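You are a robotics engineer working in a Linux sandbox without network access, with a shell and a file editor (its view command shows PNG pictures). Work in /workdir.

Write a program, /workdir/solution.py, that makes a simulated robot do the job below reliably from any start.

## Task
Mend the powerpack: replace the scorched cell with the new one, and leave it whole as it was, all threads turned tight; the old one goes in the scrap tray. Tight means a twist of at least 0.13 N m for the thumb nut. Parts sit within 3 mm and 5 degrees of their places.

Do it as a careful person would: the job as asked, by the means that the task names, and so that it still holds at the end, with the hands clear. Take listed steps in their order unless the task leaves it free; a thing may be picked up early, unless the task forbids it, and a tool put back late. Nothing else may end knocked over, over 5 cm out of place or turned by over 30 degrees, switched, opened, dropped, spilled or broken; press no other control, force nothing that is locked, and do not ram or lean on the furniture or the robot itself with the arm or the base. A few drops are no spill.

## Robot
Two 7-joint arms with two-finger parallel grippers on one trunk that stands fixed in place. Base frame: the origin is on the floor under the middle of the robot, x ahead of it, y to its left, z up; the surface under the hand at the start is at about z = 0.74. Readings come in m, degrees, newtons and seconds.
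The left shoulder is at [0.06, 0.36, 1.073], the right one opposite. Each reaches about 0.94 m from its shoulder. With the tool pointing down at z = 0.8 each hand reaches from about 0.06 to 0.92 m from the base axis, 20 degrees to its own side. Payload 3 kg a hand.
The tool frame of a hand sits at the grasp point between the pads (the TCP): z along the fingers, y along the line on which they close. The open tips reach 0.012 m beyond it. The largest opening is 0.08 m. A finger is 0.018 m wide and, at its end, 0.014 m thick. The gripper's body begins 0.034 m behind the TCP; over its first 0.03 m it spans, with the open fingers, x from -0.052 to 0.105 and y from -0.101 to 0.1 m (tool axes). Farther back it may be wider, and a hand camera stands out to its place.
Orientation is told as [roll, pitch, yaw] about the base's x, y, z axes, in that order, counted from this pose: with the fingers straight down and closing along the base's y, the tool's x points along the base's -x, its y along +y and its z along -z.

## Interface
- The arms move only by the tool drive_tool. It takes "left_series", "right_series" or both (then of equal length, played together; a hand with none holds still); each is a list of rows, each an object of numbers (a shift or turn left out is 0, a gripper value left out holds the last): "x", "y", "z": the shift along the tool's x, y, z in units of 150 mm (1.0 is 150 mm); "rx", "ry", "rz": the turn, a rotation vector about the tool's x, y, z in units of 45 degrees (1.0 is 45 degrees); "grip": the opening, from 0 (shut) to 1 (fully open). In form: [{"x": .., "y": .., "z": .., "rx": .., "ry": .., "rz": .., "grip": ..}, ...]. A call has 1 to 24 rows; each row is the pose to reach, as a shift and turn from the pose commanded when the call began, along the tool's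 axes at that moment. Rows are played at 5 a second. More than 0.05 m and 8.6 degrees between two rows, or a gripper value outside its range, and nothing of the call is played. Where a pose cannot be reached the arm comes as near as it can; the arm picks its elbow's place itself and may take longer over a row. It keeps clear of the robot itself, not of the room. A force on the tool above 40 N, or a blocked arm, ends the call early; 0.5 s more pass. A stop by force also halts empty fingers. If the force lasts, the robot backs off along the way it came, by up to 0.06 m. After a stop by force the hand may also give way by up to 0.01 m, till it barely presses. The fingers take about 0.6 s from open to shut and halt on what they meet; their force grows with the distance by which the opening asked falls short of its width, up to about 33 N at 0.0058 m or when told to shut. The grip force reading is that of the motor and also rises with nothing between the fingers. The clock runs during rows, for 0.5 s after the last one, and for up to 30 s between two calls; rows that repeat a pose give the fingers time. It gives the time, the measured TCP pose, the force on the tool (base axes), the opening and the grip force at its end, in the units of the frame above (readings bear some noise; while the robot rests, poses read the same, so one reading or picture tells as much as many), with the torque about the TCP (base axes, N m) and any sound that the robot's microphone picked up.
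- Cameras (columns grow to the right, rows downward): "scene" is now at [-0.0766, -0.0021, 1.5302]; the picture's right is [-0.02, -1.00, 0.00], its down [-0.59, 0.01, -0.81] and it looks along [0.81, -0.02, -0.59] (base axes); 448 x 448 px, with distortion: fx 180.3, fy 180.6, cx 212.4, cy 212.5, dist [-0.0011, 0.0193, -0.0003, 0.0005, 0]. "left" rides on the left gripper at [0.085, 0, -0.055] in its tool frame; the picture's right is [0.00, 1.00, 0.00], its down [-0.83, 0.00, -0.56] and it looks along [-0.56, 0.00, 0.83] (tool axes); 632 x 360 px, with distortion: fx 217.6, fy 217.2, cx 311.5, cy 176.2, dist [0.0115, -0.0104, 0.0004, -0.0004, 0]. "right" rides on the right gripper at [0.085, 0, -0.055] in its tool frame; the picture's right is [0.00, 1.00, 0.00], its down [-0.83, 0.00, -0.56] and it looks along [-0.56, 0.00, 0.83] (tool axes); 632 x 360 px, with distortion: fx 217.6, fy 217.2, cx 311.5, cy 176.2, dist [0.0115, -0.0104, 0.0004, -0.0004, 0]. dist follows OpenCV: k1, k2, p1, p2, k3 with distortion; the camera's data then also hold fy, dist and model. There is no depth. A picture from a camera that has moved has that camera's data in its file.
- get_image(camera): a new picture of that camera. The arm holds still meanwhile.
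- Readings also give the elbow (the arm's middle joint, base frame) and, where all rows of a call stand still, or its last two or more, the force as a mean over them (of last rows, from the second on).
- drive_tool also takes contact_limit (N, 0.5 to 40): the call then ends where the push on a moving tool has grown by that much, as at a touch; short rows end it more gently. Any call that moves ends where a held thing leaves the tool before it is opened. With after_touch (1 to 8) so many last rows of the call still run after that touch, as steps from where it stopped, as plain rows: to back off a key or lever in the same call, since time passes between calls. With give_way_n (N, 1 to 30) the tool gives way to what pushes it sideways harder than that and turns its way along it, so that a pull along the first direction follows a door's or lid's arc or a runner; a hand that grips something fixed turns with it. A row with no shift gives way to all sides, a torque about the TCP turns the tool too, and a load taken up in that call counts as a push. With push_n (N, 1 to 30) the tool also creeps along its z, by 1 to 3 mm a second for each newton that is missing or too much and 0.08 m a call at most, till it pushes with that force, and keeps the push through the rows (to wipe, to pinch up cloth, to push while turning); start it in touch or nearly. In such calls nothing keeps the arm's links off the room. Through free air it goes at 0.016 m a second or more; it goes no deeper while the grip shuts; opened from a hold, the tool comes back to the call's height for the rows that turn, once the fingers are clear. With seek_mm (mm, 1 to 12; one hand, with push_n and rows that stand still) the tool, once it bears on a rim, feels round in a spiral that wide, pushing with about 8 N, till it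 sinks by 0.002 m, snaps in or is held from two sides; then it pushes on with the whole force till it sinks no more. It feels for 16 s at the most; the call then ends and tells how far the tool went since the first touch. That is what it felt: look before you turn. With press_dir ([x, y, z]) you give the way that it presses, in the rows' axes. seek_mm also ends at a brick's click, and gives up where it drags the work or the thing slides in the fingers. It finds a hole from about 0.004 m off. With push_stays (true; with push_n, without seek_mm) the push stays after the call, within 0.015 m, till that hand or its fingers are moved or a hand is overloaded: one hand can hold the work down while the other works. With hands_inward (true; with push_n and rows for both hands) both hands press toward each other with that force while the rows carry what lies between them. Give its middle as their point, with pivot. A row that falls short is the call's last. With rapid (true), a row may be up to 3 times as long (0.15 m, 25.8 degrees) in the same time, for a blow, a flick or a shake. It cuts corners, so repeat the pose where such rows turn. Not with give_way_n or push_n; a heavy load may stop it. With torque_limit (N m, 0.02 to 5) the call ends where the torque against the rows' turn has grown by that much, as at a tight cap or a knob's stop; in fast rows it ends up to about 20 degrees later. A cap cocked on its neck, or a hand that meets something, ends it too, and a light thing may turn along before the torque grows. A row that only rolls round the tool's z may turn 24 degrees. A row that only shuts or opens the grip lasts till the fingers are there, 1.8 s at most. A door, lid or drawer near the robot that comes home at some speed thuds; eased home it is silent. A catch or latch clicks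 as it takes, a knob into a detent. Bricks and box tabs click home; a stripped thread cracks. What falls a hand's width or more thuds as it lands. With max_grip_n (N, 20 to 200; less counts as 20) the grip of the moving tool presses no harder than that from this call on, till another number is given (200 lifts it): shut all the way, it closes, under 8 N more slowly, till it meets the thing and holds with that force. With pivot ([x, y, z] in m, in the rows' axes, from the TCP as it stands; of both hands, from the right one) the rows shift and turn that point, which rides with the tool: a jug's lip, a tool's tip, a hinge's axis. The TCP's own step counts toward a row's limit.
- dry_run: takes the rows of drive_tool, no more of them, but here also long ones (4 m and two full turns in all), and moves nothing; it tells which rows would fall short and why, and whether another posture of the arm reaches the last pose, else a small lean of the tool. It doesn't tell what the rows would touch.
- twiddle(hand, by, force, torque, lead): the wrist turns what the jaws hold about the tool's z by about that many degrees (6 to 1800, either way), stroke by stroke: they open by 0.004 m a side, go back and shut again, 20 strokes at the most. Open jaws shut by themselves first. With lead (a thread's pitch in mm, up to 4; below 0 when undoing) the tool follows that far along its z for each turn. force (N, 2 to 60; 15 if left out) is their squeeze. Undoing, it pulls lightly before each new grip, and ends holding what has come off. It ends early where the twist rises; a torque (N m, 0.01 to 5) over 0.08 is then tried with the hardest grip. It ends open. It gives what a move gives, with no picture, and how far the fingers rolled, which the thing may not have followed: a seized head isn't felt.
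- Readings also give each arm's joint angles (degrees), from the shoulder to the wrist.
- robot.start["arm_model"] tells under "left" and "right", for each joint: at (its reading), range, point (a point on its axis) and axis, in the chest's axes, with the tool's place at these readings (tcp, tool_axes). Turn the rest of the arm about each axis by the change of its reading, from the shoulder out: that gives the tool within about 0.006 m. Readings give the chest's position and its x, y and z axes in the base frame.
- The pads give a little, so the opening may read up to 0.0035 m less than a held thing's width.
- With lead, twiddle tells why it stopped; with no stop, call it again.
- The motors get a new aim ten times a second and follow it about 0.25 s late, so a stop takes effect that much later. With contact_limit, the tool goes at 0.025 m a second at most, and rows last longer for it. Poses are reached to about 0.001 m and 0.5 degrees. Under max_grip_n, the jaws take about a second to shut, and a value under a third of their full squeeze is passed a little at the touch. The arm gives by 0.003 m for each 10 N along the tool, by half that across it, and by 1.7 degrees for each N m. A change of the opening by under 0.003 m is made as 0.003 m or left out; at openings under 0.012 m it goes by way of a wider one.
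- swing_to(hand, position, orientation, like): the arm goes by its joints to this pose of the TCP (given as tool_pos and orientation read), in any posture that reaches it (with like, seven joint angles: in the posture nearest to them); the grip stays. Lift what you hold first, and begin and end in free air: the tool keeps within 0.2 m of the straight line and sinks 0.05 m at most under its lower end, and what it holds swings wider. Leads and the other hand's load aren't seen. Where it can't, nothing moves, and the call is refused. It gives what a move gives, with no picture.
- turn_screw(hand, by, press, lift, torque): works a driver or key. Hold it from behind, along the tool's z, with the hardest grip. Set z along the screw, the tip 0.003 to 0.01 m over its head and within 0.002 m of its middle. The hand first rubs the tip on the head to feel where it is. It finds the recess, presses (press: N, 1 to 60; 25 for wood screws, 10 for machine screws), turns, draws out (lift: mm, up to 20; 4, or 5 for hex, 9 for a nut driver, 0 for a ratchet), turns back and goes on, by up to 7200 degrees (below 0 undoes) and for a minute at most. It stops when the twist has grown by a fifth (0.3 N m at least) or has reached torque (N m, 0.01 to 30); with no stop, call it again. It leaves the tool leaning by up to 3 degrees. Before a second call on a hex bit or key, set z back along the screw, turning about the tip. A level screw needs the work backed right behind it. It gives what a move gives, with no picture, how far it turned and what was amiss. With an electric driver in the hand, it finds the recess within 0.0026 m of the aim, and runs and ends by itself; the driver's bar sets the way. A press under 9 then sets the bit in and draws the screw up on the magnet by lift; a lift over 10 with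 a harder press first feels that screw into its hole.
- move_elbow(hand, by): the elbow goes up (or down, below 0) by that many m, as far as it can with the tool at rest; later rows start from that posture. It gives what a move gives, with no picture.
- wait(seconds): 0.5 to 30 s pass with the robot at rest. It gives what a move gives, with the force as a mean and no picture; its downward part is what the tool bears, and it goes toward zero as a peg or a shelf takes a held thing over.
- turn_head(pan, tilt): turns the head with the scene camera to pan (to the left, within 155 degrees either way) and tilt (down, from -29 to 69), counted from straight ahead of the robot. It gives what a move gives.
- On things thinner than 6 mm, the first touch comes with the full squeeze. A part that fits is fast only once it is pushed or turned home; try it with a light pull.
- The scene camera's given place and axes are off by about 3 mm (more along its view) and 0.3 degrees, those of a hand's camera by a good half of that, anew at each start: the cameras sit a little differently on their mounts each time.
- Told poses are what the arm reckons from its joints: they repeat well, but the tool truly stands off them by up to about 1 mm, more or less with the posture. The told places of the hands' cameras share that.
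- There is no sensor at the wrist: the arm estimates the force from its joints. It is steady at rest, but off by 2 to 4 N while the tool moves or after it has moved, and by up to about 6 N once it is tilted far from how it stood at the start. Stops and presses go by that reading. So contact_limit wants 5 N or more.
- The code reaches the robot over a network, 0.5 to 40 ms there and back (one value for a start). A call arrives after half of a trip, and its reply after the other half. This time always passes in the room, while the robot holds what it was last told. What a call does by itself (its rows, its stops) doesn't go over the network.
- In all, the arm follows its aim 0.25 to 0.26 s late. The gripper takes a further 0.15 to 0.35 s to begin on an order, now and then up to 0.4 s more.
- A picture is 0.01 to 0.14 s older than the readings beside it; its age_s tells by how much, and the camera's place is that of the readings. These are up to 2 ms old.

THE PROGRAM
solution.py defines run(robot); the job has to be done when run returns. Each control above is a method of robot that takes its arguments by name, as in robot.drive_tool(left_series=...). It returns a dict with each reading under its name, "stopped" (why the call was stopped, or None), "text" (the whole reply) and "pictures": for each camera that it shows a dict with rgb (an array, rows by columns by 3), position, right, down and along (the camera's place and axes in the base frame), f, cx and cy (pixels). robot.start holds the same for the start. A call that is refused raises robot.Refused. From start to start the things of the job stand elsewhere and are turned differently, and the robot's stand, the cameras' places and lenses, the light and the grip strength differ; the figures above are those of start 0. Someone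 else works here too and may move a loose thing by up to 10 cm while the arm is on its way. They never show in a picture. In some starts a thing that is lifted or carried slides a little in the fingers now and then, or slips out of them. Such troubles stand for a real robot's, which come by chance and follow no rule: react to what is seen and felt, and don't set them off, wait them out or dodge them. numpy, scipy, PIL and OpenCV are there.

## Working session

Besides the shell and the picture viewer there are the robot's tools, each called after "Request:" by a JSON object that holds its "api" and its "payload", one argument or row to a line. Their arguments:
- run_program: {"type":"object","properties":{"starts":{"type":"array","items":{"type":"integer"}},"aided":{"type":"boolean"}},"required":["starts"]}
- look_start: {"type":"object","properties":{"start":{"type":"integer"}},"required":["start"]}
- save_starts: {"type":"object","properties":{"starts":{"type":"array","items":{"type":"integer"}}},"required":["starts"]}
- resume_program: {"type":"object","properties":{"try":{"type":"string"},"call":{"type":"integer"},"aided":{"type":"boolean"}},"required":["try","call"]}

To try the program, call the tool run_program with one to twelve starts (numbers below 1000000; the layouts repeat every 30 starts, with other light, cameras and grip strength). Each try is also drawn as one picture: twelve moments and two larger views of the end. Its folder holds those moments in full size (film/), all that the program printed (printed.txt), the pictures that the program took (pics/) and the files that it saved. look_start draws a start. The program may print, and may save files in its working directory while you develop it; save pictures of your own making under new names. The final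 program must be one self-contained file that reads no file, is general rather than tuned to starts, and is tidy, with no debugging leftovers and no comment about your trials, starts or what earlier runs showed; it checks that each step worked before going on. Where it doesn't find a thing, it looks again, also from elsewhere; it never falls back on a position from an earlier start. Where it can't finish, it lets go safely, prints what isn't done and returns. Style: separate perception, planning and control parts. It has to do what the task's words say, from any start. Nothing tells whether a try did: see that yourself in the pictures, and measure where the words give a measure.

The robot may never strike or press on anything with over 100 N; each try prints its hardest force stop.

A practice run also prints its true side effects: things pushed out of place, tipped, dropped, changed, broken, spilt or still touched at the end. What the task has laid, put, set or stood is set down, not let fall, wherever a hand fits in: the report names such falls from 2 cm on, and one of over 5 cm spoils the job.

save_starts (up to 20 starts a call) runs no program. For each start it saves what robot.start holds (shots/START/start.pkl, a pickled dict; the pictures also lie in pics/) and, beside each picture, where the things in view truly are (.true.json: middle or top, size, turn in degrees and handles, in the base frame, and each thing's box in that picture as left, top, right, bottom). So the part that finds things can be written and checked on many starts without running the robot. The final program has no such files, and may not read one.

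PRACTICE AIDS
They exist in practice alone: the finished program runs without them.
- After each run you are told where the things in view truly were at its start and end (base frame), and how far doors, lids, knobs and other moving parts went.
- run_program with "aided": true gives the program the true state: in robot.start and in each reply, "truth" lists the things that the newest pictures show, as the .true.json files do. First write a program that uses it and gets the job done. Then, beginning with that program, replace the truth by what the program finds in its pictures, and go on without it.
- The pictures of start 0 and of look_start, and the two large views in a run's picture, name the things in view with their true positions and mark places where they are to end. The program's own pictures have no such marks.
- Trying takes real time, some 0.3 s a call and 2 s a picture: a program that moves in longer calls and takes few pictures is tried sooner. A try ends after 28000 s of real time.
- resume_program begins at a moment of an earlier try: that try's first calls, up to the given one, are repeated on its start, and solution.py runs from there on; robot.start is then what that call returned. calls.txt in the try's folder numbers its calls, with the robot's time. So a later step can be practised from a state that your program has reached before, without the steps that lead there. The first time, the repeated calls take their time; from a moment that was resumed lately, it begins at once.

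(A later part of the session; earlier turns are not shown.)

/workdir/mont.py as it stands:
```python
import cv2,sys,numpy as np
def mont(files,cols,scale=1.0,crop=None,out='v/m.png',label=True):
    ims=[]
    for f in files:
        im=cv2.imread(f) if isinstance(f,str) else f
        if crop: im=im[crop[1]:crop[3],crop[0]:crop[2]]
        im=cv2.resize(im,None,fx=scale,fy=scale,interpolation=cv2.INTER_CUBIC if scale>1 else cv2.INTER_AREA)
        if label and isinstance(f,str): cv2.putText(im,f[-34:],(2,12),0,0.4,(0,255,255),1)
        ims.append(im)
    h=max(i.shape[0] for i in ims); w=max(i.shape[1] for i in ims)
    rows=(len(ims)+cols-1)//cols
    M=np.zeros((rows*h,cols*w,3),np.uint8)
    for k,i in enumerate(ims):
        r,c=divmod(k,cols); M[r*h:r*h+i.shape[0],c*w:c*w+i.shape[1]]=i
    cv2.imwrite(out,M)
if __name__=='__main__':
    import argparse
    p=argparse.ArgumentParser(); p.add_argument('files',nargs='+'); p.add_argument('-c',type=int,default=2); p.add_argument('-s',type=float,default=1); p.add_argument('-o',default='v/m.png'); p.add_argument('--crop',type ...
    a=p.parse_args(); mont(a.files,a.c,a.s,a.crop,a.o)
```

```bash
cd /workdir && cat src/50_job.py
```

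```text
# ========================================================================= the job


class Unfinished(Exception):
    """The job cannot go on."""


class Job:
    TRIES = 4
    SURE = 0.4
    TIGHTENING = 0.2
    FEELING = np.concatenate([np.zeros((1, 3)), ring(0.0013, 0.0, count=6), ring(0.0026, 0.0, count=8)])

    def __init__(self, robot):
        self.right, self.left = Hand(robot, "right"), Hand(robot, "left")
        self.hand = self.right
        self.pack, self.tray, self.cover = Pack("powerpack"), Tray("scrap tray"), Cover("lid")
        self.new, self.old = Cell("new cell"), Cell("scorched cell", scorched=True)
        self.nuts = {end: Nut("thumb nut") for end in ENDS}
        self.table = Table([self.pack, self.tray, self.cover, self.new, self.old, *self.nuts.values()])
        self.cover_seat = self.socket = None

    # ---- the steps in their order

    def steps(self):
        """(what is to be done, how it is done, how it shows to be done)"""
        pack = self.pack
        return [
            ("find the powerpack, the new cell and the tray", self.survey, lambda: len(pack.nuts) == 2),
            *[("take a thumb nut off", partial(self.remove_nut, end), lambda end=end: end not in pack.nuts) for end in ENDS],
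            ("take the lid and the frame off", self.remove_cover, lambda: not pack.covered),
            ("put the scorched cell in the tray", self.scrap_old, self.old_in_tray),
            ("put the new cell in", self.insert_new, lambda: pack.cells.get(self.socket) is False),
            ("put the frame and the lid back", self.replace_cover, lambda: pack.covered),
            *[("screw a thumb nut on", partial(self.replace_nut, end), lambda end=end: pack.nuts.get(end, 1) < 0.003) for end in ENDS],
            *[("tighten a thumb nut", partial(self.tighten_nut, end), lambda end=end: pack.nuts.get(end, 1) < 0.0015) for end in ENDS * 2],
        ]

    def run(self):
        steps = self.steps()
        while steps and self.insist(*steps[0]):
            steps.pop(0)
        self.let_go()
        for hand in (self.left, self.right):
            hand.travel(RESTS[hand.side])
        return list(dict.fromkeys(what for what, _, _ in steps))

    def insist(self, what, step, done):
        for _ in range(self.TRIES):
            try:
                step()
                self.inspect()
                if done():
                    return True
                raise Mishap("the picture does not show it done")
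            except Mishap as mishap:
                print(f"While trying to {what}: {mishap}.")
                self.let_go()
                self.inspect()
        return False

    def survey(self):
        self.left.travel(RESTS["left"])
        views = [self.look_from(viewpoint) for viewpoint in VIEWPOINTS[:4]]
        for thing in (self.pack, self.tray, self.new):
            sureness, thing.pose = max((detect(view, thing, self.table.places(view, thing)) for view in views), key=lambda sight: sight[0])
            if sureness < self.SURE:
                thing.pose = None
                self.search(thing)
        self.pack.pose[5] = nearest_turn(self.pack.pose[5], 90, 180)
        self.calibrate()

    def calibrate(self):
        """Finds how the camera sits on the hand, from views of the pack from three sides."""
        self.inspect()
        views = [self.look_from(compose(self.pack.pose, pose)) for pose in (
            at(0.0, -0.045, 0.16, yaw=-90), at(0.01, 0.0, 0.185), at(0.0, 0.045, 0.16, yaw=90), at(0.0, 0.02, 0.23, yaw=90))]
        fit = Fit(views, self.pack.shape, self.pack.pose, mount_free=(0.002,) * 3 + (0.2,) * 3)
        if fit.support < 0.6:
            raise Mishap("the views of the pack do not agree")
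        self.pack.pose = fit.pose
        self.hand.mount += fit.mount_change
        self.cover_seat = relative(fit.pose, lettered_way(views[0], compose(fit.pose, at(z=COVER_SEAT))))

    def remove_nut(self, end):
        if end not in self.pack.nuts:
            return
        nut = self.nuts[end]
        self.turn_nut(end, self.pack.nuts[end], THREAD_LENGTH + 0.0014)
        self.hand.take(nut, compose(self.pack.pose, at(end * STUD_X, 0.0, NUT_SEAT + THREAD_LENGTH)))
        self.lift(0.012)
        self.park(nut)

    def remove_cover(self):
        if not self.pack.covered:
            return
        pose = compose(self.pack.pose, self.cover_seat)
        self.grasp(self.cover, pose, hand_over(self.cover, pose, self.pack.pose[5]))
        self.lift(0.04)
        self.park(self.cover)

    def scrap_old(self):
        scorched = [socket for socket, scorched in self.pack.cells.items() if scorched]
        if len(scorched) == 1:
            self.socket = scorched[0]
            pose = compose(self.pack.pose, at(SOCKET_X[self.socket], 0.0, SOCKET_FLOOR))
            self.grasp(self.old, pose, hand_over(self.old, pose, self.pack.pose[5]))
            self.lift(0.03)
        elif self.old.pose is not None and not scorched:
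            self.pick(self.old)
        else:
            raise Mishap("the scorched cell cannot be told from the others")
        self.close_in(self.tray, lambda: at(*self.tray.pose[:2], 0.94, yaw=self.hand.aim[5]))
        floor = self.tray.pose + at(z=TRAY_FLOOR)
        hand_poses = [hand_over(self.old, floor, yaw) for yaw in yaws_near(self.hand.aim[5])]
        yaw = self.table.freest(hand_poses, self.old.width + FINGER_ROOM, (self.tray,))[5]
        self.set_down(at(*floor[:3], yaw=yaw))

    def old_in_tray(self):
        if any(self.pack.cells.values()):
            return False
        self.close_in(self.old, lambda: at(*self.old.pose[:2], 0.91, yaw=90))
        middle = to_own(self.tray.pose, to_base(self.old.pose, [0.0, 0.0, CELL_TOP / 2]))
        return abs(middle[0]) < 0.045 and abs(middle[1]) < 0.033

    def insert_new(self):
        if self.socket in self.pack.cells:
            return
        self.pick(self.new)
        self.seat(at(SOCKET_X[self.socket], 0.0, SOCKET_FLOOR), HOLDER_TOP - SOCKET_FLOOR, 0.05)
        self.pack.cells = {**self.pack.cells, self.socket: False}

    def replace_cover(self):
        if self.pack.covered:
            return
        self.pick(self.cover)
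        self.seat(self.cover_seat, STUD_TOP - COVER_SEAT, 0.14)

    def replace_nut(self, end):
        rise = self.pack.nuts.get(end)
        if rise is None:
            self.pick(self.nuts[end])
            self.seat(at(end * STUD_X, 0.0, NUT_SEAT + THREAD_LENGTH, yaw=90), STUD_TOP - NUT_SEAT - THREAD_LENGTH, 0.0)
            rise = THREAD_LENGTH
        self.turn_nut(end, min(rise, THREAD_LENGTH), 0.0007)

    def tighten_nut(self, end):
        seat = compose(self.pack.pose, at(end * STUD_X, 0.0, NUT_SEAT + np.clip(self.pack.nuts[end], 0.0, 0.001)))
        self.reach(hand_over(Nut, seat, 150), Nut.width + 0.01)
        for _ in range(4):
            if self.hand.tighten(360, self.TIGHTENING):
                return
        raise Mishap("the nut does not get tight")

    # ---- looking

    def look(self):
        view = self.hand.look()
        if self.hand.held:
            view = view.without(to_base(self.hand.pose, to_base(self.hand.hold, self.hand.held.hull)))
        self.table.note(view)
        return view

    def look_from(self, pose):
        self.hand.travel(pose, None if self.hand.held or self.hand.gap > 0.075 else Hand.FULL_OPENING)
        return self.look()

    def sight(self, thing, view):
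        """Takes the thing's pose from the view, if that shows it where it was or near by."""
        sureness, pose = recognise(view, thing, thing.pose)
        if sureness < self.SURE:
            sureness, pose = detect(view, thing, self.table.places(view, thing, thing.pose))
        if sureness >= self.SURE:
            self.update(thing, pose)
        return sureness >= self.SURE

    @staticmethod
    def update(thing, pose):
        if thing.period and thing.pose is not None:
            pose[5] = nearest_turn(pose[5], thing.pose[5], thing.period)
        thing.pose = pose

    def search(self, thing):
        """Looks for the thing from one viewpoint after the other, the nearest to its last place first."""
        viewpoints = VIEWPOINTS
        if thing.pose is not None:
            viewpoints = sorted(VIEWPOINTS, key=lambda pose: apart(to_base(pose, [0.03, 0.0, 0.0]), thing.pose))
        for viewpoint in viewpoints:
            view = self.look_from(viewpoint)
            sureness, pose = detect(view, thing, self.table.places(view, thing))
            if sureness >= self.SURE:
                return self.update(thing, pose)
        raise Unfinished(f"the {thing.name} is not to be seen")

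    def close_in(self, thing, viewpoint):
        """Looks at the thing from the viewpoint for its pose, till it is seen where it was expected."""
        for _ in range(5):
            expected, view = thing.pose, self.look_from(viewpoint())
            if not self.sight(thing, view):
                self.search(thing)
            elif apart(thing.pose, expected) < 0.012 and thing.pose[4] == expected[4]:
                return view
        raise Mishap(f"the {thing.name} is not seen in one place")

    def inspect(self):
        """Looks where the pack is and what is on it."""
        for _ in range(3):
            seen = read_pack(self.look_from(compose(self.pack.pose, at(0.0, -0.01, 0.18, yaw=-90))), self.pack)
            if seen is None:
                self.search(self.pack)
                continue
            moved = apart(seen.pose, self.pack.pose)
            vars(self.pack).update(vars(seen))
            if moved < 0.012:
                return
        raise Mishap("the powerpack is not seen in one place")

    def check_hold(self):
        """Looks how the held thing sits in the fingers; gives the view."""
        hand, view = self.hand, self.hand.look()
        fit = read_hold(view, hand.held, hand.hold)
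        if not hand.holds():
            raise Mishap(f"the {hand.held.name} has left the fingers")
        if fit.support > self.SURE:
            hand.hold = fit.pose

    # ---- handling

    def reach(self, hand_pose, opening):
        """Brings the open fingers down to this pose."""
        self.hand.travel(hand_pose + at(z=0.035), opening)
        self.hand.settle(hand_pose + at(z=0.02))
        if self.hand.lower(hand_pose[2], 0.004) > 0.002:
            raise Mishap("the fingers met something on the way down")

    def grasp(self, thing, pose, hand_pose):
        self.reach(hand_pose, thing.width + FINGER_ROOM)
        self.hand.take(thing, pose)
        thing.pose = None

    def lift(self, height):
        self.hand.move(self.hand.aim + at(z=height), step=0.006)

    def grip_on(self, thing):
        """The hand's pose for picking the thing up from the table."""
        if thing.period:
            yaws = [yaw for yaw in nearest_turn(thing.pose[5], 90, 180) + np.array([0, -180, 180]) if YAW_RANGE[0] <= yaw <= YAW_RANGE[1]]
        else:
            yaws = yaws_near(90)
        return self.table.freest([hand_over(thing, thing.pose, yaw) for yaw in yaws], thing.width + 2 * FINGER_ROOM, (thing,))

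    def pick(self, thing):
        if not reaches(self.hand.side, thing.pose) and self.hand is self.right:
            self.hand_across(thing)
        view = self.close_in(thing, lambda: self.grip_on(thing) + at(z=0.07))
        if thing is self.cover:
            thing.pose = lettered_way(view, thing.pose)
        hand_pose = self.grip_on(thing) if thing.period else hand_over(thing, thing.pose, self.hand.aim[5])
        self.grasp(thing, thing.pose, hand_pose)
        self.lift(0.012)

    def hand_across(self, thing):
        """The left arm brings the thing to where the right one reaches it."""
        self.right.travel(RESTS["right"])
        self.hand = self.left
        self.pick(thing)
        self.park(thing)
        self.left.travel(RESTS["left"])
        self.hand = self.right

    def park(self, thing):
        if thing.period:
            yaws = [self.hand.aim[5] + self.hand.hold[5]]
        else:
            yaws = yaws_near(90)[:13:4]
        pose = self.table.parking(thing, self.pack.pose + at(x=-0.14), yaws, {"right", self.hand.side})
        if pose is None:
            raise Unfinished(f"there is no free place for the {thing.name}")
        self.set_down(pose)

    def set_down(self, pose):
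        hand, thing = self.hand, self.hand.held
        hand.travel(hand.placing(pose) + at(z=0.03))
        self.check_hold()
        hand_pose = hand.placing(pose)
        hand.travel(hand_pose + at(z=0.008))
        if hand.lower(hand_pose[2] - 0.0015) > 0.006:
            raise Mishap(f"something is in the way of the {thing.name}")
        hand.release()
        thing.pose = pose
        self.lift(0.03)

    def seat(self, place, depth, aside):
        """Puts the held thing into its place on the pack, which it enters `depth` above its seat."""
        hand, thing = self.hand, self.hand.held
        above = at(z=STUD_TOP + 0.025 - place[2])
        hand.travel(hand.placing(compose(self.pack.pose, place)) + above)
        self.check_hold()
        for offset in self.FEELING:
            hand_pose = hand.placing(compose(self.pack.pose, place + at(*offset)))
            hand.settle(hand_pose + at(z=depth + 0.004))
            if hand.lower(hand_pose[2] - 0.002) < 0.002 + min(depth / 2, 0.004):
                hand.release()
                return
            hand.move(at(*hand.aim[:2], hand_pose[2] + depth + 0.004, *hand.aim[3:]), step=0.006)
        raise Mishap(f"the {thing.name} does not go into its place")

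    def turn_nut(self, end, rise, goal):
        """Turns the nut by half turns till it should stand at the goal's height above its seat."""
        hand, way = self.hand, np.sign(goal - rise)
        seat = compose(self.pack.pose, at(end * STUD_X, 0.0, NUT_SEAT))
        opening = Nut.width + 0.01

        def grip_at(height):
            return hand_over(Nut, seat + at(z=np.clip(height, 0.0, THREAD_LENGTH)), 90 - 90 * way)

        if apart(hand.aim, seat) > 0.003 or abs(hand.aim[5] - grip_at(rise)[5]) > 8:
            self.reach(grip_at(rise), opening)
        for height in np.arange(rise, goal, way * THREAD_PITCH / 2):
            hand.move(grip_at(height + way * THREAD_PITCH / 4), opening)
            hand.roll(180 * way, 0.0)
            if abs(hand.gap - Nut.width) > 0.003:
                raise Mishap("the fingers do not hold the thumb nut")
            hand.roll(-180 * way, opening)

    def let_go(self):
        """Sets down what the hand still holds and leaves it open and clear."""
        hand, thing = self.hand, self.hand.held
        if thing:
            hand.set_opening(0.0)
            if hand.holds():
                self.park(thing)
            else:
                thing.pose = at(*hand.pose[:2], TABLE, yaw=hand.pose[5] + hand.hold[5])
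                hand.release()
        elif hand.gap < 0.03:
            hand.set_opening(0.032)
        hand.rise()
        if hand is self.left:
            hand.travel(RESTS["left"])
            self.hand = self.right


def run(robot):
    job = Job(robot)
    undone = job.run()
    print("Not done: " + "; ".join(undone) + "." if undone else "The powerpack is mended.")
```

```bash
cd /workdir && cat dev/hook.py dev/tools.py dev/u2.py dev/x1.py dev/x2.py; ls runs; nproc; free -g
```

```text
# ---- development hooks
import json as _json, sys as _sys
_LOG=[]; _T=[0.0]; _OUT=open('trace.txt','w')
def say(*a):
    print('%6.1f'%_T[0],*a,file=_OUT,flush=True)
np.set_printoptions(suppress=True,linewidth=200,precision=2)
def _f(p): return 'None' if p is None else '[%.1f %.1f %.1f | %.1f %.1f %.1f]'%(p[0]*1e3,p[1]*1e3,p[2]*1e3,*p[3:])
class _Spy:
    def __init__(s,r): s.r=r; s.start=r.start; s.Refused=r.Refused; s.n=0; s.truth=None
    def __getattr__(s,name):
        def call(**k):
            s.n+=1
            rep=getattr(s.r,name)(**k)
            if 't' in rep: _T[0]=rep['t']
            if rep.get('stopped'): say('  #%d STOP'%s.n,name,rep['stopped'][:150],rep.get('right_tool_pos'),rep.get('right_force'))
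            if name=='twiddle': say('  #%d twiddle'%s.n,rep.get('fingers rolled'),rep['right_tool_pos'],rep['right_orientation'])
            extra=[l for l in rep.get('text','').split('\n') if any(w in l for w in ('sound','heard','thud','click','crack','short'))]
            if extra: say('  #%d'%s.n,extra)
            if name=='get_image':
                t=rep.get('truth'); s.truth=(t['things'] if isinstance(t,dict) else t) or []
            return rep
        return call
_look=Hand.look
def _look2(self):
    v=_look(self); r=self.robot
    _LOG.append(dict(n=r.n,side=self.side,pose=self.pose.tolist(),mount=self.mount.tolist(),gap=self.gap,truth=r.truth,t=_T[0],held=self.held and self.held.name,hold=None if self.hold is None else self.hold.tolist(),by=[_sys._getframe(k).f_code.co_name for k in (1,2,3,4,5)]))
    _json.dump(_LOG,open('log.json','w')); _look2.spy=r
    return v
Hand.look=_look2
_NAMES={'powerpack':('powerpack base','contact lid'),'lid':('contact lid',),'thumb nut':('thumb nut',),'new cell':('new cell',),'scorched cell':('scorched cell',),'scrap tray':('scrap tray',)}
def _true(name,pose):
    c=[x for x in (_look2.spy.truth or []) if x['name'] in _NAMES[name][:1] and 'centre' in x]
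    if not c or pose is None: return ''
    x=min(c,key=lambda x:np.hypot(x['centre'][0]-pose[0],x['centre'][1]-pose[1])); return 'true %s yaw %s tilt %s'%(x['centre'],x['yaw'],x.get('tilt'))
def _wrap(cls,name,after=None):
    f=getattr(cls,name)
    def g(self,*a,**k):
        if after is None: say('#%d'%self.hand.robot.n,name,*[getattr(x,'name',None) or (_f(x) if isinstance(x,np.ndarray) else x if not callable(x) else '') for x in a])
        r=f(self,*a,**k)
        if after: after(self,r,*a)
        return r
    setattr(cls,name,g)
for _n in ('insist','search','pick','park','set_down','seat','turn_nut','let_go','hand_across','stand_up','grasp'):
    if hasattr(Job,_n): _wrap(Job,_n)
_wrap(Job,'inspect',lambda s,r:say('  #%d pack'%s.hand.robot.n,_f(s.pack.pose),s.pack.covered,s.pack.cells,{k:round(float(v)*1e3,1) for k,v in s.pack.nuts.items()},_true('powerpack',s.pack.pose)))
_wrap(Job,'sight',lambda s,r,t,v:say('  #%d sight'%s.hand.robot.n,t.name,r,_f(t.pose),_true(t.name,t.pose)))
_wrap(Job,'calibrate',lambda s,r:say('  mount',_f(s.hand.mount),'seat',_f(s.cover_seat)))
_wrap(Hand,'lower',lambda s,r,*a:say('  #%d lower left %.1f'%(s.robot.n,r*1e3),_f(s.pose)))
_wrap(Hand,'take',lambda s,r,*a:say('  #%d take'%s.robot.n,s.gap,_f(s.hold)))
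_rh=read_hold
def read_hold(view,thing,hold):
    f=_rh(view,thing,hold); w=compose(view.frame,f.pose); c=to_base(w,[0,0,{'lid':0.0165,'thumb nut':0.0065}.get(thing.name,0.033)])
    say('  #%d hold'%_look2.spy.n,_f(f.pose),'%.2f'%f.support,'centre',(c*1e3).round(1),_true(thing.name,w)); return f
_run=run
def run(robot):
    try: _run(_Spy(robot))
    finally: say('end')
import json,glob,os,sys
import numpy as np, cv2
np.set_printoptions(suppress=True,linewidth=200,precision=2)
src=''.join(open(f).read() for f in sorted(glob.glob('/workdir/src/*.py')))
exec(compile(src,'src','exec'),globals())
def F(p): return 'None' if p is None else '[%.1f %.1f %.1f | %.1f %.1f %.1f]'%(p[0]*1e3,p[1]*1e3,p[2]*1e3,*p[3:])
def entries(run):
    """log entries with their picture files"""
    run=run if '/' in run else '/workdir/runs/'+run
    log=json.load(open(run+'/log.json'))
    fs={s:[f for f in sorted(glob.glob(run+'/pics/*_%s.png'%s),key=lambda f:int(os.path.basename(f).split('_')[0])) if not os.path.basename(f).startswith('000_')] for s in ('left','right')}
    for s in fs:
        L=[l for l in log if l['side']==s]
        if len(L)==len(fs[s]):
            for l,f in zip(L,fs[s]): l['file']=f
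        else:
            P=[(f,np.array(json.load(open(f[:-4]+'.json'))['position'])) for f in fs[s]]; k=0
            for l in L:
                eye=to_base(np.array(l['pose']),View.EYE)
                while k<len(P) and np.linalg.norm(P[k][1]-eye)>0.006: k+=1
                if k<len(P): l['file']=P[k][0]; k+=1
    last={s:[l for l in log if l['side']==s][-1]['mount'] for s in fs if any(l['side']==s for l in log)}
    for l in log: l['final']=last[l['side']]
    return [l for l in log if 'file' in l]
def view(l,final=True):
    f=l['file']; d=json.load(open(f[:-4]+'.json')); d['rgb']=cv2.imread(f)[:,:,::-1].copy()
    v=View(d,np.array(l['pose']),np.array(l['final' if final else 'mount']),l['gap']); v.rgb=d['rgb']; v.log=l; return v
def true(l,name,near=None):
    c=[x for x in l['truth'] or [] if x['name']==name and 'centre' in x]
    if near is not None: c.sort(key=lambda x:np.hypot(x['centre'][0]-near[0],x['centre'][1]-near[1]))
    return c[0] if c else None
def draw(e,s=3,pad=25,crop=True):
    im=cv2.resize(e.view.rgb[:,:,::-1],None,fx=s,fy=s,interpolation=cv2.INTER_CUBIC)
    q=lambda p:tuple(np.int32(np.round(((p+0.5)*s-0.5)*16)).tolist())
    for p,n,o,st in zip(e.pixels,e.normal,e.offset,e.strength):
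        cv2.circle(im,q(p),16,(0,255,0) if st>0.3 and abs(o)<1.2 else (0,0,255),-1,cv2.LINE_AA,4)
        if st>0.3: cv2.line(im,q(p),q(p+n*o*4),(0,255,255),1,cv2.LINE_AA,4)
    if crop and len(e.pixels):
        l,t=np.maximum(0,(e.pixels.min(0)-pad)*s).astype(int); r,b=((e.pixels.max(0)+pad)*s).astype(int); im=im[t:b,l:r]
    return im
sys.path.insert(0,'/workdir')
from mont import mont
from tools import *
ims=[]
for run in ('020_start1','020_start3','021_start1','021_start3'):
    for l in entries(run):
        if l['by'][0]=='check_hold' and l['held']!='lid':
            v=view(l); th={'thumb nut':Nut('n'),'new cell':Cell('c'),'scorched cell':Cell('c',True)}[l['held']]
            f=read_hold(v,th,np.array(l['hold'])); t=true(l,l['held'],l['pose']); c=to_own(np.array(l['pose']),t['centre'])*1e3
            cz={'thumb nut':0.0065}.get(l['held'],0.033)
            print(run,l['n'],l['held'],F(f.pose),'%.2f'%f.support,'centre',to_base(f.pose,[0,0,cz])*1e3,'true',c,t['tilt'])
            ims.append(draw(f.edges[0],4,22))
mont(ims,8,out='/workdir/v/a.png')

def _tr(hand,tag):
    hand.robot.get_image(camera=hand.side); t=hand.robot.truth
    b=[x for x in t if x['name']=='powerpack base']; n=[x for x in t if x['name']=='thumb nut']
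    n=min(n,key=lambda x:np.hypot(x['centre'][0]-hand.pose[0],x['centre'][1]-hand.pose[1])) if n else None
    say('   ',tag,_f(hand.pose),hand.gap,b and (b[0]['centre'],b[0]['yaw'],b[0]['tilt']),n and (n['centre'],n['yaw'],n['tilt']))
def turn_nut(self,end,rise,goal):
    hand, way = self.hand, np.sign(goal - rise)
    seat = compose(self.pack.pose, at(end * STUD_X, 0.0, NUT_SEAT))
    opening = Nut.width + 0.01
    def grip_at(height):
        return hand_over(Nut, seat + at(z=np.clip(height, 0.0, THREAD_LENGTH)), 90 - 90 * way)
    self.reach(grip_at(rise), opening)
    for k,height in enumerate(np.arange(rise, goal, way * THREAD_PITCH / 2)):
        hand.move(grip_at(height + way * THREAD_PITCH / 4), opening)
        if k<3:
            _tr(hand,'open %d'%k)
        hand.roll(180 * way, 0.0)
        _tr(hand,'turned %d'%k)
        hand.roll(-180 * way, opening)
    _tr(hand,'end')
Job.turn_nut=turn_nut
_steps=Job.steps
Job.steps=lambda s:_steps(s)[:3]

def _tr(hand,tag):
    hand.robot.get_image(camera=hand.side); t=hand.robot.truth
    b=[x for x in t if x['name']=='powerpack base']; n=[x for x in t if x['name']=='thumb nut']
    n=min(n,key=lambda x:np.hypot(x['centre'][0]-hand.pose[0],x['centre'][1]-hand.pose[1])) if n else None
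    say('   ',tag,_f(hand.pose),hand.gap,b and (b[0]['centre'],b[0]['yaw'],b[0]['tilt']),n and (n['centre'],n['yaw'],n['tilt']))
def _tw(hand,**k):
    r=hand.robot.twiddle(hand='right',**k); hand._read(r); hand.aim=hand.pose.copy()
    say('   ',k,[l for l in r['text'].split('\n') if not l.startswith(('left_','right_','chest','head','t:'))]); _tr(hand,'tw'); return r
def remove_nut(self,end):
    hand=self.hand; nut=self.nuts[end]
    seat = compose(self.pack.pose, at(end * STUD_X, 0.0, NUT_SEAT))
    self.reach(hand_over(Nut, seat, 90), Nut.width+0.01)
    for k in range(3):
        r=_tw(hand,by=-1080,force=30,lead=-0.8)
        if r['stopped']: break
    hand.take(nut, compose(self.pack.pose, at(end * STUD_X, 0.0, NUT_SEAT + THREAD_LENGTH)))
    self.lift(0.012); _tr(hand,'lifted')
    # and on again
    hand.move(hand.aim+at(z=-0.004)); hand.lower(0.8465); _tr(hand,'seated'); hand.release()
    hand.move(hand_over(Nut, seat+at(z=0.005), 90),Nut.width+0.01)
    for k in range(3):
        r=_tw(hand,by=1440,force=30,lead=0.8,torque=0.12)
        if r['stopped']: break
    for T in (0.16,0.19,0.19,0.21,0.23,0.25):
        for k in range(4):
            r=_tw(hand,by=20,force=30,lead=0.8,torque=T)
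            if r['stopped'] or T>0.2: break
Job.remove_nut=remove_nut
Job.insist=lambda s,what,step,done:(step(),True)[1]
_steps=Job.steps
Job.steps=lambda s:_steps(s)[:2]
002_start1
004_start1
005_start1
006_start1
007_start1
008_start1
009_start1
010_start1
011_start1
012_start1
013_start1
014_start1
015_start1
016_start1
017_start1
018_start0
018_start12
018_start14
018_start19
018_start2
018_start25
018_start28
018_start3
018_start5
018_start7
018_start8
018_start9
019_start1
020_start1
020_start3
021_start1
021_start3
022_start12
022_start3
022_start5
022_start8
2
               total        used        free      shared  buff/cache   available
Mem:               3           0           3           0           0           3
Swap:              0           0           0
```

View /workdir/start0/pics/000_left.png

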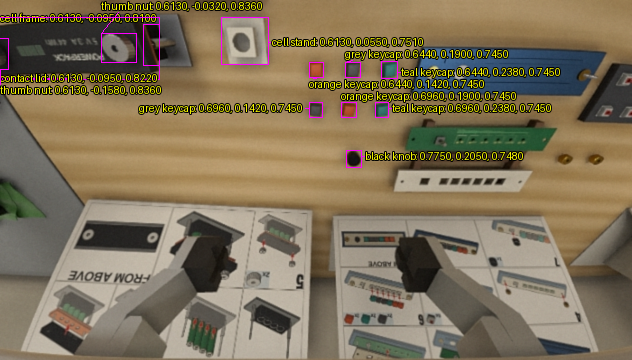

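View /workdir/start0/pics/000_scene.png

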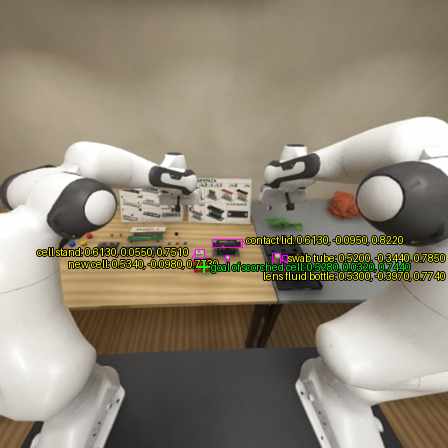

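```bash
cd /workdir && cat tab.py && python3 tab.py | head -80; ls runs/021_start3; cat runs/021_start3/trace.txt | head -150
```

```text
import json,pickle
for s in range(30):
    T={}
    for c in ['scene','left','right']:
        for x in json.load(open(f'shots/{s}/pics/000_{c}.true.json'))['things']:
            p=tuple(x.get('centre',x.get('top')))
            T[(x['name'],p)]=x
    d=pickle.load(open(f'shots/{s}/start.pkl','rb'))
    print('==',s,d['left_tool_pos'],d['right_tool_pos'],d['head pan, tilt'],d['left_orientation'],d['right_orientation'],d['chest position'])
    for (n,p),x in sorted(T.items()):
        if 'keycap' in n: continue
        if any(k in n for k in ['cell','lid','nut','tray','pack']): print('   ',n,p,x['size'],x['yaw'],x.get('tilt'),x.get('foot_top_z'))
    print('    others:',sorted(set(n for n,p in T if not any(k in n for k in ['cell','lid','nut','tray','pack']))))
== 0 [0.6819, 0.136, 1.0042] [0.6131, -0.334, 1.0522] [-1.4, 36.0] [0.0, 0.0, 0.0] [0.0, 0.0, 0.0] [-0.0001, 0.0, 1.0732]
    cell frame (0.613, -0.095, 0.81) [0.146, 0.034, 0.009] -90.0 0 [0.806, 0.815]
    cell stand (0.613, 0.055, 0.751) [0.05, 0.05, 0.022] -90.0 0 [0.74, 0.762]
    contact lid (0.613, -0.095, 0.822) [0.156, 0.044, 0.015] -90.0 0 [0.815, 0.83]
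    new cell (0.534, -0.098, 0.773) [0.018, 0.018, 0.066] 146.0 0 [0.74, 0.806]
    scrap tray (0.528, 0.032, 0.744) [0.068, 0.092] 3.0 None None
    thumb nut (0.613, -0.158, 0.836) [0.021, 0.021, 0.013] -90.0 0 [0.83, 0.843]
    thumb nut (0.613, -0.032, 0.836) [0.021, 0.021, 0.013] -90.0 0 [0.83, 0.843]
    others: ['black knob', 'grey keycap', 'lens fluid bottle', 'orange keycap', 'swab tube', 'teal keycap']
== 1 [0.543, 0.1765, 1.0858] [0.4976, -0.2715, 1.037] [-7.2, 59.7] [0.0, 0.0, 0.1] [0.0, 0.0, 0.1] [-0.0, 0.0001, 1.0729]
    battery cell (0.563, -0.079, 0.781) [0.018, 0.018, 0.066] -90.0 0 [0.748, 0.814]
    battery cell (0.563, -0.034, 0.781) [0.018, 0.018, 0.066] -90.0 0 [0.748, 0.814]
    battery cell (0.563, -0.011, 0.781) [0.018, 0.018, 0.066] -90.0 0 [0.748, 0.814]
    cell frame (0.563, -0.045, 0.81) [0.146, 0.034, 0.009] -90.0 0 [0.806, 0.815]
    contact lid (0.563, -0.045, 0.822) [0.156, 0.044, 0.015] -90.0 0 [0.815, 0.83]
    new cell (0.443, 0.103, 0.773) [0.018, 0.018, 0.066] 100.0 0 [0.74, 0.806]
    scorched cell (0.563, -0.056, 0.781) [0.018, 0.018, 0.066] -90.0 0 [0.748, 0.814]
    scrap tray (0.585, -0.195, 0.744) [0.068, 0.092] -90.0 None None
    thumb nut (0.563, -0.108, 0.836) [0.021, 0.021, 0.013] -90.0 0 [0.83, 0.843]
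    thumb nut (0.563, 0.018, 0.836) [0.021, 0.021, 0.013] -90.0 0 [0.83, 0.843]
    others: ['air blower', 'cleaning caddy', 'lens fluid bottle', 'putty pot', 'red lens brush', 'swab tube']
== 2 [0.666, 0.1815, 1.0169] [0.6274, -0.3082, 1.0848] [-9.2, 54.4] [0.0, 0.0, 0.1] [0.0, 0.0, 0.0] [0.0, -0.0002, 1.073]
    cell frame (0.613, -0.045, 0.81) [0.146, 0.034, 0.009] -90.0 0 [0.806, 0.815]
    cell stand (0.613, 0.105, 0.751) [0.05, 0.05, 0.022] -90.0 0 [0.74, 0.762]
    contact lid (0.613, -0.045, 0.822) [0.156, 0.044, 0.015] -90.0 0 [0.815, 0.83]
    new cell (0.729, 0.021, 0.773) [0.018, 0.018, 0.066] 128.0 0 [0.74, 0.806]
    scrap tray (0.635, -0.195, 0.744) [0.068, 0.092] -90.0 None None
    thumb nut (0.613, -0.108, 0.836) [0.021, 0.021, 0.013] -90.0 0 [0.83, 0.843]
    thumb nut (0.613, 0.018, 0.836) [0.021, 0.021, 0.013] -90.0 0 [0.83, 0.843]
    others: ['black knob', 'grey keycap', 'lens fluid bottle', 'orange keycap', 'swab tube', 'teal keycap']
== 3 [0.5203, 0.397, 1.012] [0.5624, -0.1289, 0.9982] [4.2, 53.3] [0.0, 0.1, 0.0] [0.1, 0.0, 0.1] [0.0001, 0.0, 1.073]
    cell frame (0.513, 0.055, 0.81) [0.146, 0.034, 0.009] -90.0 0 [0.806, 0.815]
    contact lid (0.513, 0.055, 0.822) [0.156, 0.044, 0.015] -90.0 0 [0.815, 0.83]
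    new cell (0.463, 0.266, 0.773) [0.018, 0.018, 0.066] 59.0 0 [0.74, 0.806]
    scrap tray (0.468, -0.091, 0.744) [0.068, 0.092] 11.0 None None
    scrap tray (0.468, -0.091, 0.752) [0.075, 0.1, 0.025] 11.0 0 [0.74, 0.765]
    thumb nut (0.513, -0.008, 0.836) [0.021, 0.021, 0.013] -90.0 0 [0.83, 0.843]
    thumb nut (0.513, 0.118, 0.836) [0.021, 0.021, 0.013] -90.0 0 [0.83, 0.843]
    others: ['cleaning caddy', 'grey keycap', 'lens fluid bottle', 'orange keycap', 'swab tube', 'teal keycap']
== 4 [0.6165, 0.2278, 1.077] [0.5119, -0.181, 1.0561] [-3.1, 51.1] [0.0, 0.0, 0.0] [0.0, 0.0, 0.0] [0.0, -0.0001, 1.073]
    battery cell (0.613, -0.029, 0.781) [0.018, 0.018, 0.066] -90.0 0 [0.748, 0.814]
    battery cell (0.613, 0.016, 0.781) [0.018, 0.018, 0.066] -90.0 0 [0.748, 0.814]
    battery cell (0.613, 0.039, 0.781) [0.018, 0.018, 0.066] -90.0 0 [0.748, 0.814]
    cell frame (0.613, 0.005, 0.81) [0.146, 0.034, 0.009] -90.0 0 [0.806, 0.815]
    contact lid (0.613, 0.005, 0.822) [0.156, 0.044, 0.015] -90.0 0 [0.815, 0.83]
    new cell (0.448, 0.121, 0.773) [0.018, 0.018, 0.066] 37.0 0 [0.74, 0.806]
    scorched cell (0.613, -0.006, 0.781) [0.018, 0.018, 0.066] -90.0 0 [0.748, 0.814]
    scrap tray (0.614, -0.144, 0.744) [0.068, 0.092] -107.0 None None
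    scrap tray (0.614, -0.144, 0.752) [0.075, 0.1, 0.025] -107.0 0 [0.74, 0.765]
    thumb nut (0.613, -0.058, 0.836) [0.021, 0.021, 0.013] -90.0 0 [0.83, 0.843]
    thumb nut (0.613, 0.068, 0.836) [0.021, 0.021, 0.013] -90.0 0 [0.83, 0.843]
    others: ['air blower', 'lens fluid bottle', 'orange keycap', 'red lens brush', 'swab tube']
== 5 [0.4798, 0.2576, 1.0508] [0.5112, -0.219, 1.031] [-4.2, 50.8] [0.0, 0.0, -0.1] [0.0, 0.0, 0.0] [0.0001, 0.0001, 1.073]
    battery cell (0.563, 0.021, 0.781) [0.018, 0.018, 0.066] -90.0 0 [0.748, 0.814]
    battery cell (0.563, 0.066, 0.781) [0.018, 0.018, 0.066] -90.0 0 [0.748, 0.814]
    battery cell (0.563, 0.089, 0.781) [0.018, 0.018, 0.066] -90.0 0 [0.748, 0.814]
    cell frame (0.563, 0.055, 0.81) [0.146, 0.034, 0.009] -90.0 0 [0.806, 0.815]
    contact lid (0.563, 0.055, 0.822) [0.156, 0.044, 0.015] -90.0 0 [0.815, 0.83]
    new cell (0.466, -0.009, 0.773) [0.018, 0.018, 0.066] 30.0 0 [0.74, 0.806]
    scorched cell (0.563, 0.044, 0.781) [0.018, 0.018, 0.066] -90.0 0 [0.748, 0.814]
    scrap tray (0.597, -0.095, 0.744) [0.068, 0.092] 168.0 None None
    thumb nut (0.563, -0.008, 0.836) [0.021, 0.021, 0.013] -90.0 0 [0.83, 0.843]
    thumb nut (0.563, 0.118, 0.836) [0.021, 0.021, 0.013] -90.0 0 [0.83, 0.843]
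    others: ['air blower', 'cleaning caddy', 'lens fluid bottle', 'putty pot', 'red lens brush', 'swab tube']
== 6 [0.4978, 0.2074, 1.0303] [0.6468, -0.2211, 1.0276] [-1.5, 50.6] [0.0, 0.1, 0.0] [0.0, 0.0, 0.1] [0.0001, 0.0, 1.0731]
    cell stand (0.513, 0.155, 0.751) [0.05, 0.05, 0.022] -90.0 0 [0.74, 0.762]
    contact lid (0.513, 0.005, 0.822) [0.156, 0.044, 0.015] -90.0 0 [0.815, 0.83]
    new cell (0.351, 0.109, 0.773) [0.018, 0.018, 0.066] 143.0 0 [0.74, 0.806]
    scrap tray (0.535, -0.145, 0.744) [0.068, 0.092] -90.0 None None
    scrap tray (0.535, -0.145, 0.752) [0.075, 0.1, 0.025] -90.0 0 [0.74, 0.765]
    thumb nut (0.513, -0.058, 0.836) [0.021, 0.021, 0.013] -90.0 0 [0.83, 0.843]
    thumb nut (0.513, 0.068, 0.836) [0.021, 0.021, 0.013] -90.0 0 [0.83, 0.843]
    others: ['cleaning caddy', 'green cloth', 'grey keycap', 'orange keycap', 'swab tube', 'teal keycap']
== 7 [0.517, 0.2235, 1.0281] [0.6132, -0.2115, 1.0095] [-3.7, 46.8] [0.0, 0.0, 0.0] [0.0, -0.1, 0.0] [0.0, 0.0001, 1.0729]
    battery cell (0.613, -0.029, 0.781) [0.018, 0.018, 0.066] -90.0 0 [0.748, 0.814]
    battery cell (0.613, 0.016, 0.781) [0.018, 0.018, 0.066] -90.0 0 [0.748, 0.814]
    battery cell (0.613, 0.039, 0.781) [0.018, 0.018, 0.066] -90.0 0 [0.748, 0.814]
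    cell frame (0.613, 0.005, 0.81) [0.146, 0.034, 0.009] -90.0 0 [0.806, 0.815]
    contact lid (0.613, 0.005, 0.822) [0.156, 0.044, 0.015] -90.0 0 [0.815, 0.83]
    new cell (0.723, 0.049, 0.773) [0.018, 0.018, 0.066] -110.0 0 [0.74, 0.806]
calls.txt
film
film.png
log.json
pics
printed.txt
solution.py
trace.txt
   0.0 #0 insist find the powerpack, the new cell and the tray  
  20.1   #14 pack [512.5 55.9 740.0 | 0.0 0.0 90.0] True {0: False, 1: False, 2: False, 3: False} {-1: -0.1, 1: -0.1} true [0.513, 0.055, 0.79] yaw -90.0 tilt 0
  33.2   mount [-0.0 0.4 -0.4 | -0.2 -0.0 -0.1] seat [0.0 0.0 66.0 | 0.0 -0.0 0.0]
  41.2   #30 pack [512.2 55.8 740.0 | 0.0 0.0 90.0] True {0: False, 1: False, 2: False, 3: False} {-1: 0.2, 1: 0.3} true [0.513, 0.055, 0.79] yaw -90.0 tilt 0
  41.2 #30 insist take a thumb nut off  
  49.3   #36 lower left -0.2 [511.3 -6.8 843.5 | 0.0 -0.1 0.1]
  50.2     open 0 [511.3 -6.8 843.6 | 0.0 -0.1 0.1] 0.0303 ([0.513, 0.055, 0.79], -90.0, 0) ([0.513, -0.008, 0.836], -90.0, 0)
  53.2     turned 0 [512.1 -7.0 843.9 | 0.0 0.0 180.1] 0.0201 ([0.512, 0.055, 0.79], -91.0, 0) ([0.511, -0.008, 0.837], 90.0, 0)
  57.2     open 1 [512.1 -7.1 843.8 | -0.2 0.2 -0.1] 0.0299 ([0.512, 0.055, 0.79], -91.0, 0) ([0.511, -0.008, 0.837], 90.0, 0)
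  60.2     turned 1 [512.6 -8.5 844.4 | 0.0 0.1 180.0] 0.0201 ([0.512, 0.054, 0.79], -88.0, 0) ([0.515, -0.009, 0.837], -90.0, 0)
  63.9     open 2 [511.9 -7.2 844.2 | 0.1 0.2 -0.3] 0.0299 ([0.512, 0.054, 0.79], -88.0, 0) ([0.514, -0.009, 0.837], -90.0, 0)
  66.9     turned 2 [512.1 -6.5 845.2 | 0.0 -0.2 179.9] 0.0201 ([0.51, 0.056, 0.79], -90.0, 0) ([0.51, -0.007, 0.838], 91.0, 0)
  73.8     turned 3 [513.1 -8.3 845.9 | 0.1 0.1 180.2] 0.0201 ([0.512, 0.054, 0.79], -87.0, 0) ([0.516, -0.009, 0.838], -89.0, 0)
  80.7     turned 4 [511.8 -7.1 846.0 | 0.0 0.0 179.9] 0.0201 ([0.509, 0.055, 0.79], -90.0, 0) ([0.509, -0.008, 0.838], 91.0, 0)
  87.8     turned 5 [512.6 -8.0 846.5 | 0.1 -0.1 180.2] 0.0201 ([0.512, 0.054, 0.79], -85.0, 0) ([0.517, -0.009, 0.839], -89.0, 0)
  94.7     turned 6 [511.8 -6.7 846.8 | 0.0 0.0 180.2] 0.0201 ([0.505, 0.056, 0.79], -88.0, 0) ([0.507, -0.007, 0.839], 90.0, 0)
 101.6     turned 7 [513.1 -8.5 847.1 | 0.1 -0.1 180.3] 0.0201 ([0.509, 0.053, 0.79], -82.0, 0) ([0.518, -0.009, 0.839], -115.0, 0)
 108.5     turned 8 [512.3 -7.0 847.8 | -0.1 0.0 180.0] 0.0201 ([0.502, 0.055, 0.79], -85.0, 0) ([0.507, -0.007, 0.84], 65.0, 0)
 115.2     turned 9 [512.8 -8.5 848.3 | 0.1 0.4 180.0] 0.0197 ([0.507, 0.053, 0.79], -79.0, 0) ([0.519, -0.009, 0.84], -133.0, 0)
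 122.1     turned 10 [512.2 -6.7 848.0 | 0.0 0.1 179.9] 0.0197 ([0.499, 0.055, 0.79], -83.0, 0) ([0.507, -0.007, 0.841], 41.0, 0)
 129.1     turned 11 [513.3 -8.6 849.1 | 0.1 0.3 179.8] 0.0194 ([0.503, 0.051, 0.79], -75.0, 0) ([0.52, -0.009, 0.841], -166.0, 0)
 136.2     turned 12 [511.8 -6.5 849.2 | -0.3 0.3 180.1] 0.0201 ([0.498, 0.056, 0.79], -83.0, 0) ([0.506, -0.007, 0.841], -5.0, 0)
 143.1     turned 13 [512.1 -8.3 849.1 | 0.1 0.2 180.1] 0.0194 ([0.513, -0.071, 0.79], 84.0, 0) ([0.519, -0.009, 0.841], 103.0, 0)
 149.8     turned 14 [511.4 -5.7 849.4 | 0.1 0.3 180.2] 0.0197 ([0.512, -0.069, 0.79], 96.0, 0) ([0.506, -0.006, 0.842], -96.0, 0)
 156.7     turned 15 [512.2 -7.5 849.0 | -0.1 0.1 179.8] 0.0194 ([0.531, 0.054, 0.79], -99.0, 0) ([0.521, -0.008, 0.841], 9.0, 0)
 159.7     end [512.6 -7.2 848.6 | 0.0 0.1 0.0] 0.0306 ([0.532, 0.052, 0.79], -102.0, 0) ([0.52, -0.009, 0.841], -28.0, 0)
 161.1   #105 take 0.0201 [-0.6 0.0 -13.6 | 0.0 -0.1 0.0]
 162.5 #106 park thumb nut
 162.5 #106 set_down [372.0 56.0 740.0 | 0.0 0.0 90.0]
 168.3   #110 hold [2.9 -0.1 -12.6 | 0.0 11.5 0.0] 0.62 centre [372.6  61.1 777.1] true [0.373, 0.063, 0.775] yaw 70.0 tilt 18
 174.5   #114 STOP drive_tool stopped in row 6 (right hand): the force on the tool changed by as much as was asked; the commanded pose now lies on the row's line, as far along as t [0.3717, 0.0515, 0.7544] [0.9, 0.1, 1.8]
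 175.7   #115 STOP drive_tool stopped in row 3 (right hand): the force on the tool changed by as much as was asked; the commanded pose now lies on the row's line, as far along as t [0.3719, 0.0516, 0.7544] [1.1, 0.1, 2.4]
 175.7   #115 lower left 4.2 [371.9 51.6 754.4 | 0.0 -11.6 90.1]
 184.5 #121 search powerpack
 235.5 endTraceback (most recent call last):
  File "/workdir/tab.py", line 12, in <module>
    if any(k in n for k in ['cell','lid','nut','tray','pack']): print('   ',n,p,x['size'],x['yaw'],x.get('tilt'),x.get('foot_top_z'))
                                                                ~~~~~^^^^^^^^^^^^^^^^^^^^^^^^^^^^^^^^^^^^^^^^^^^^^^^^^^^^^^^^^^^^^^^^
BrokenPipeError: [Errno 32] Broken pipe
```

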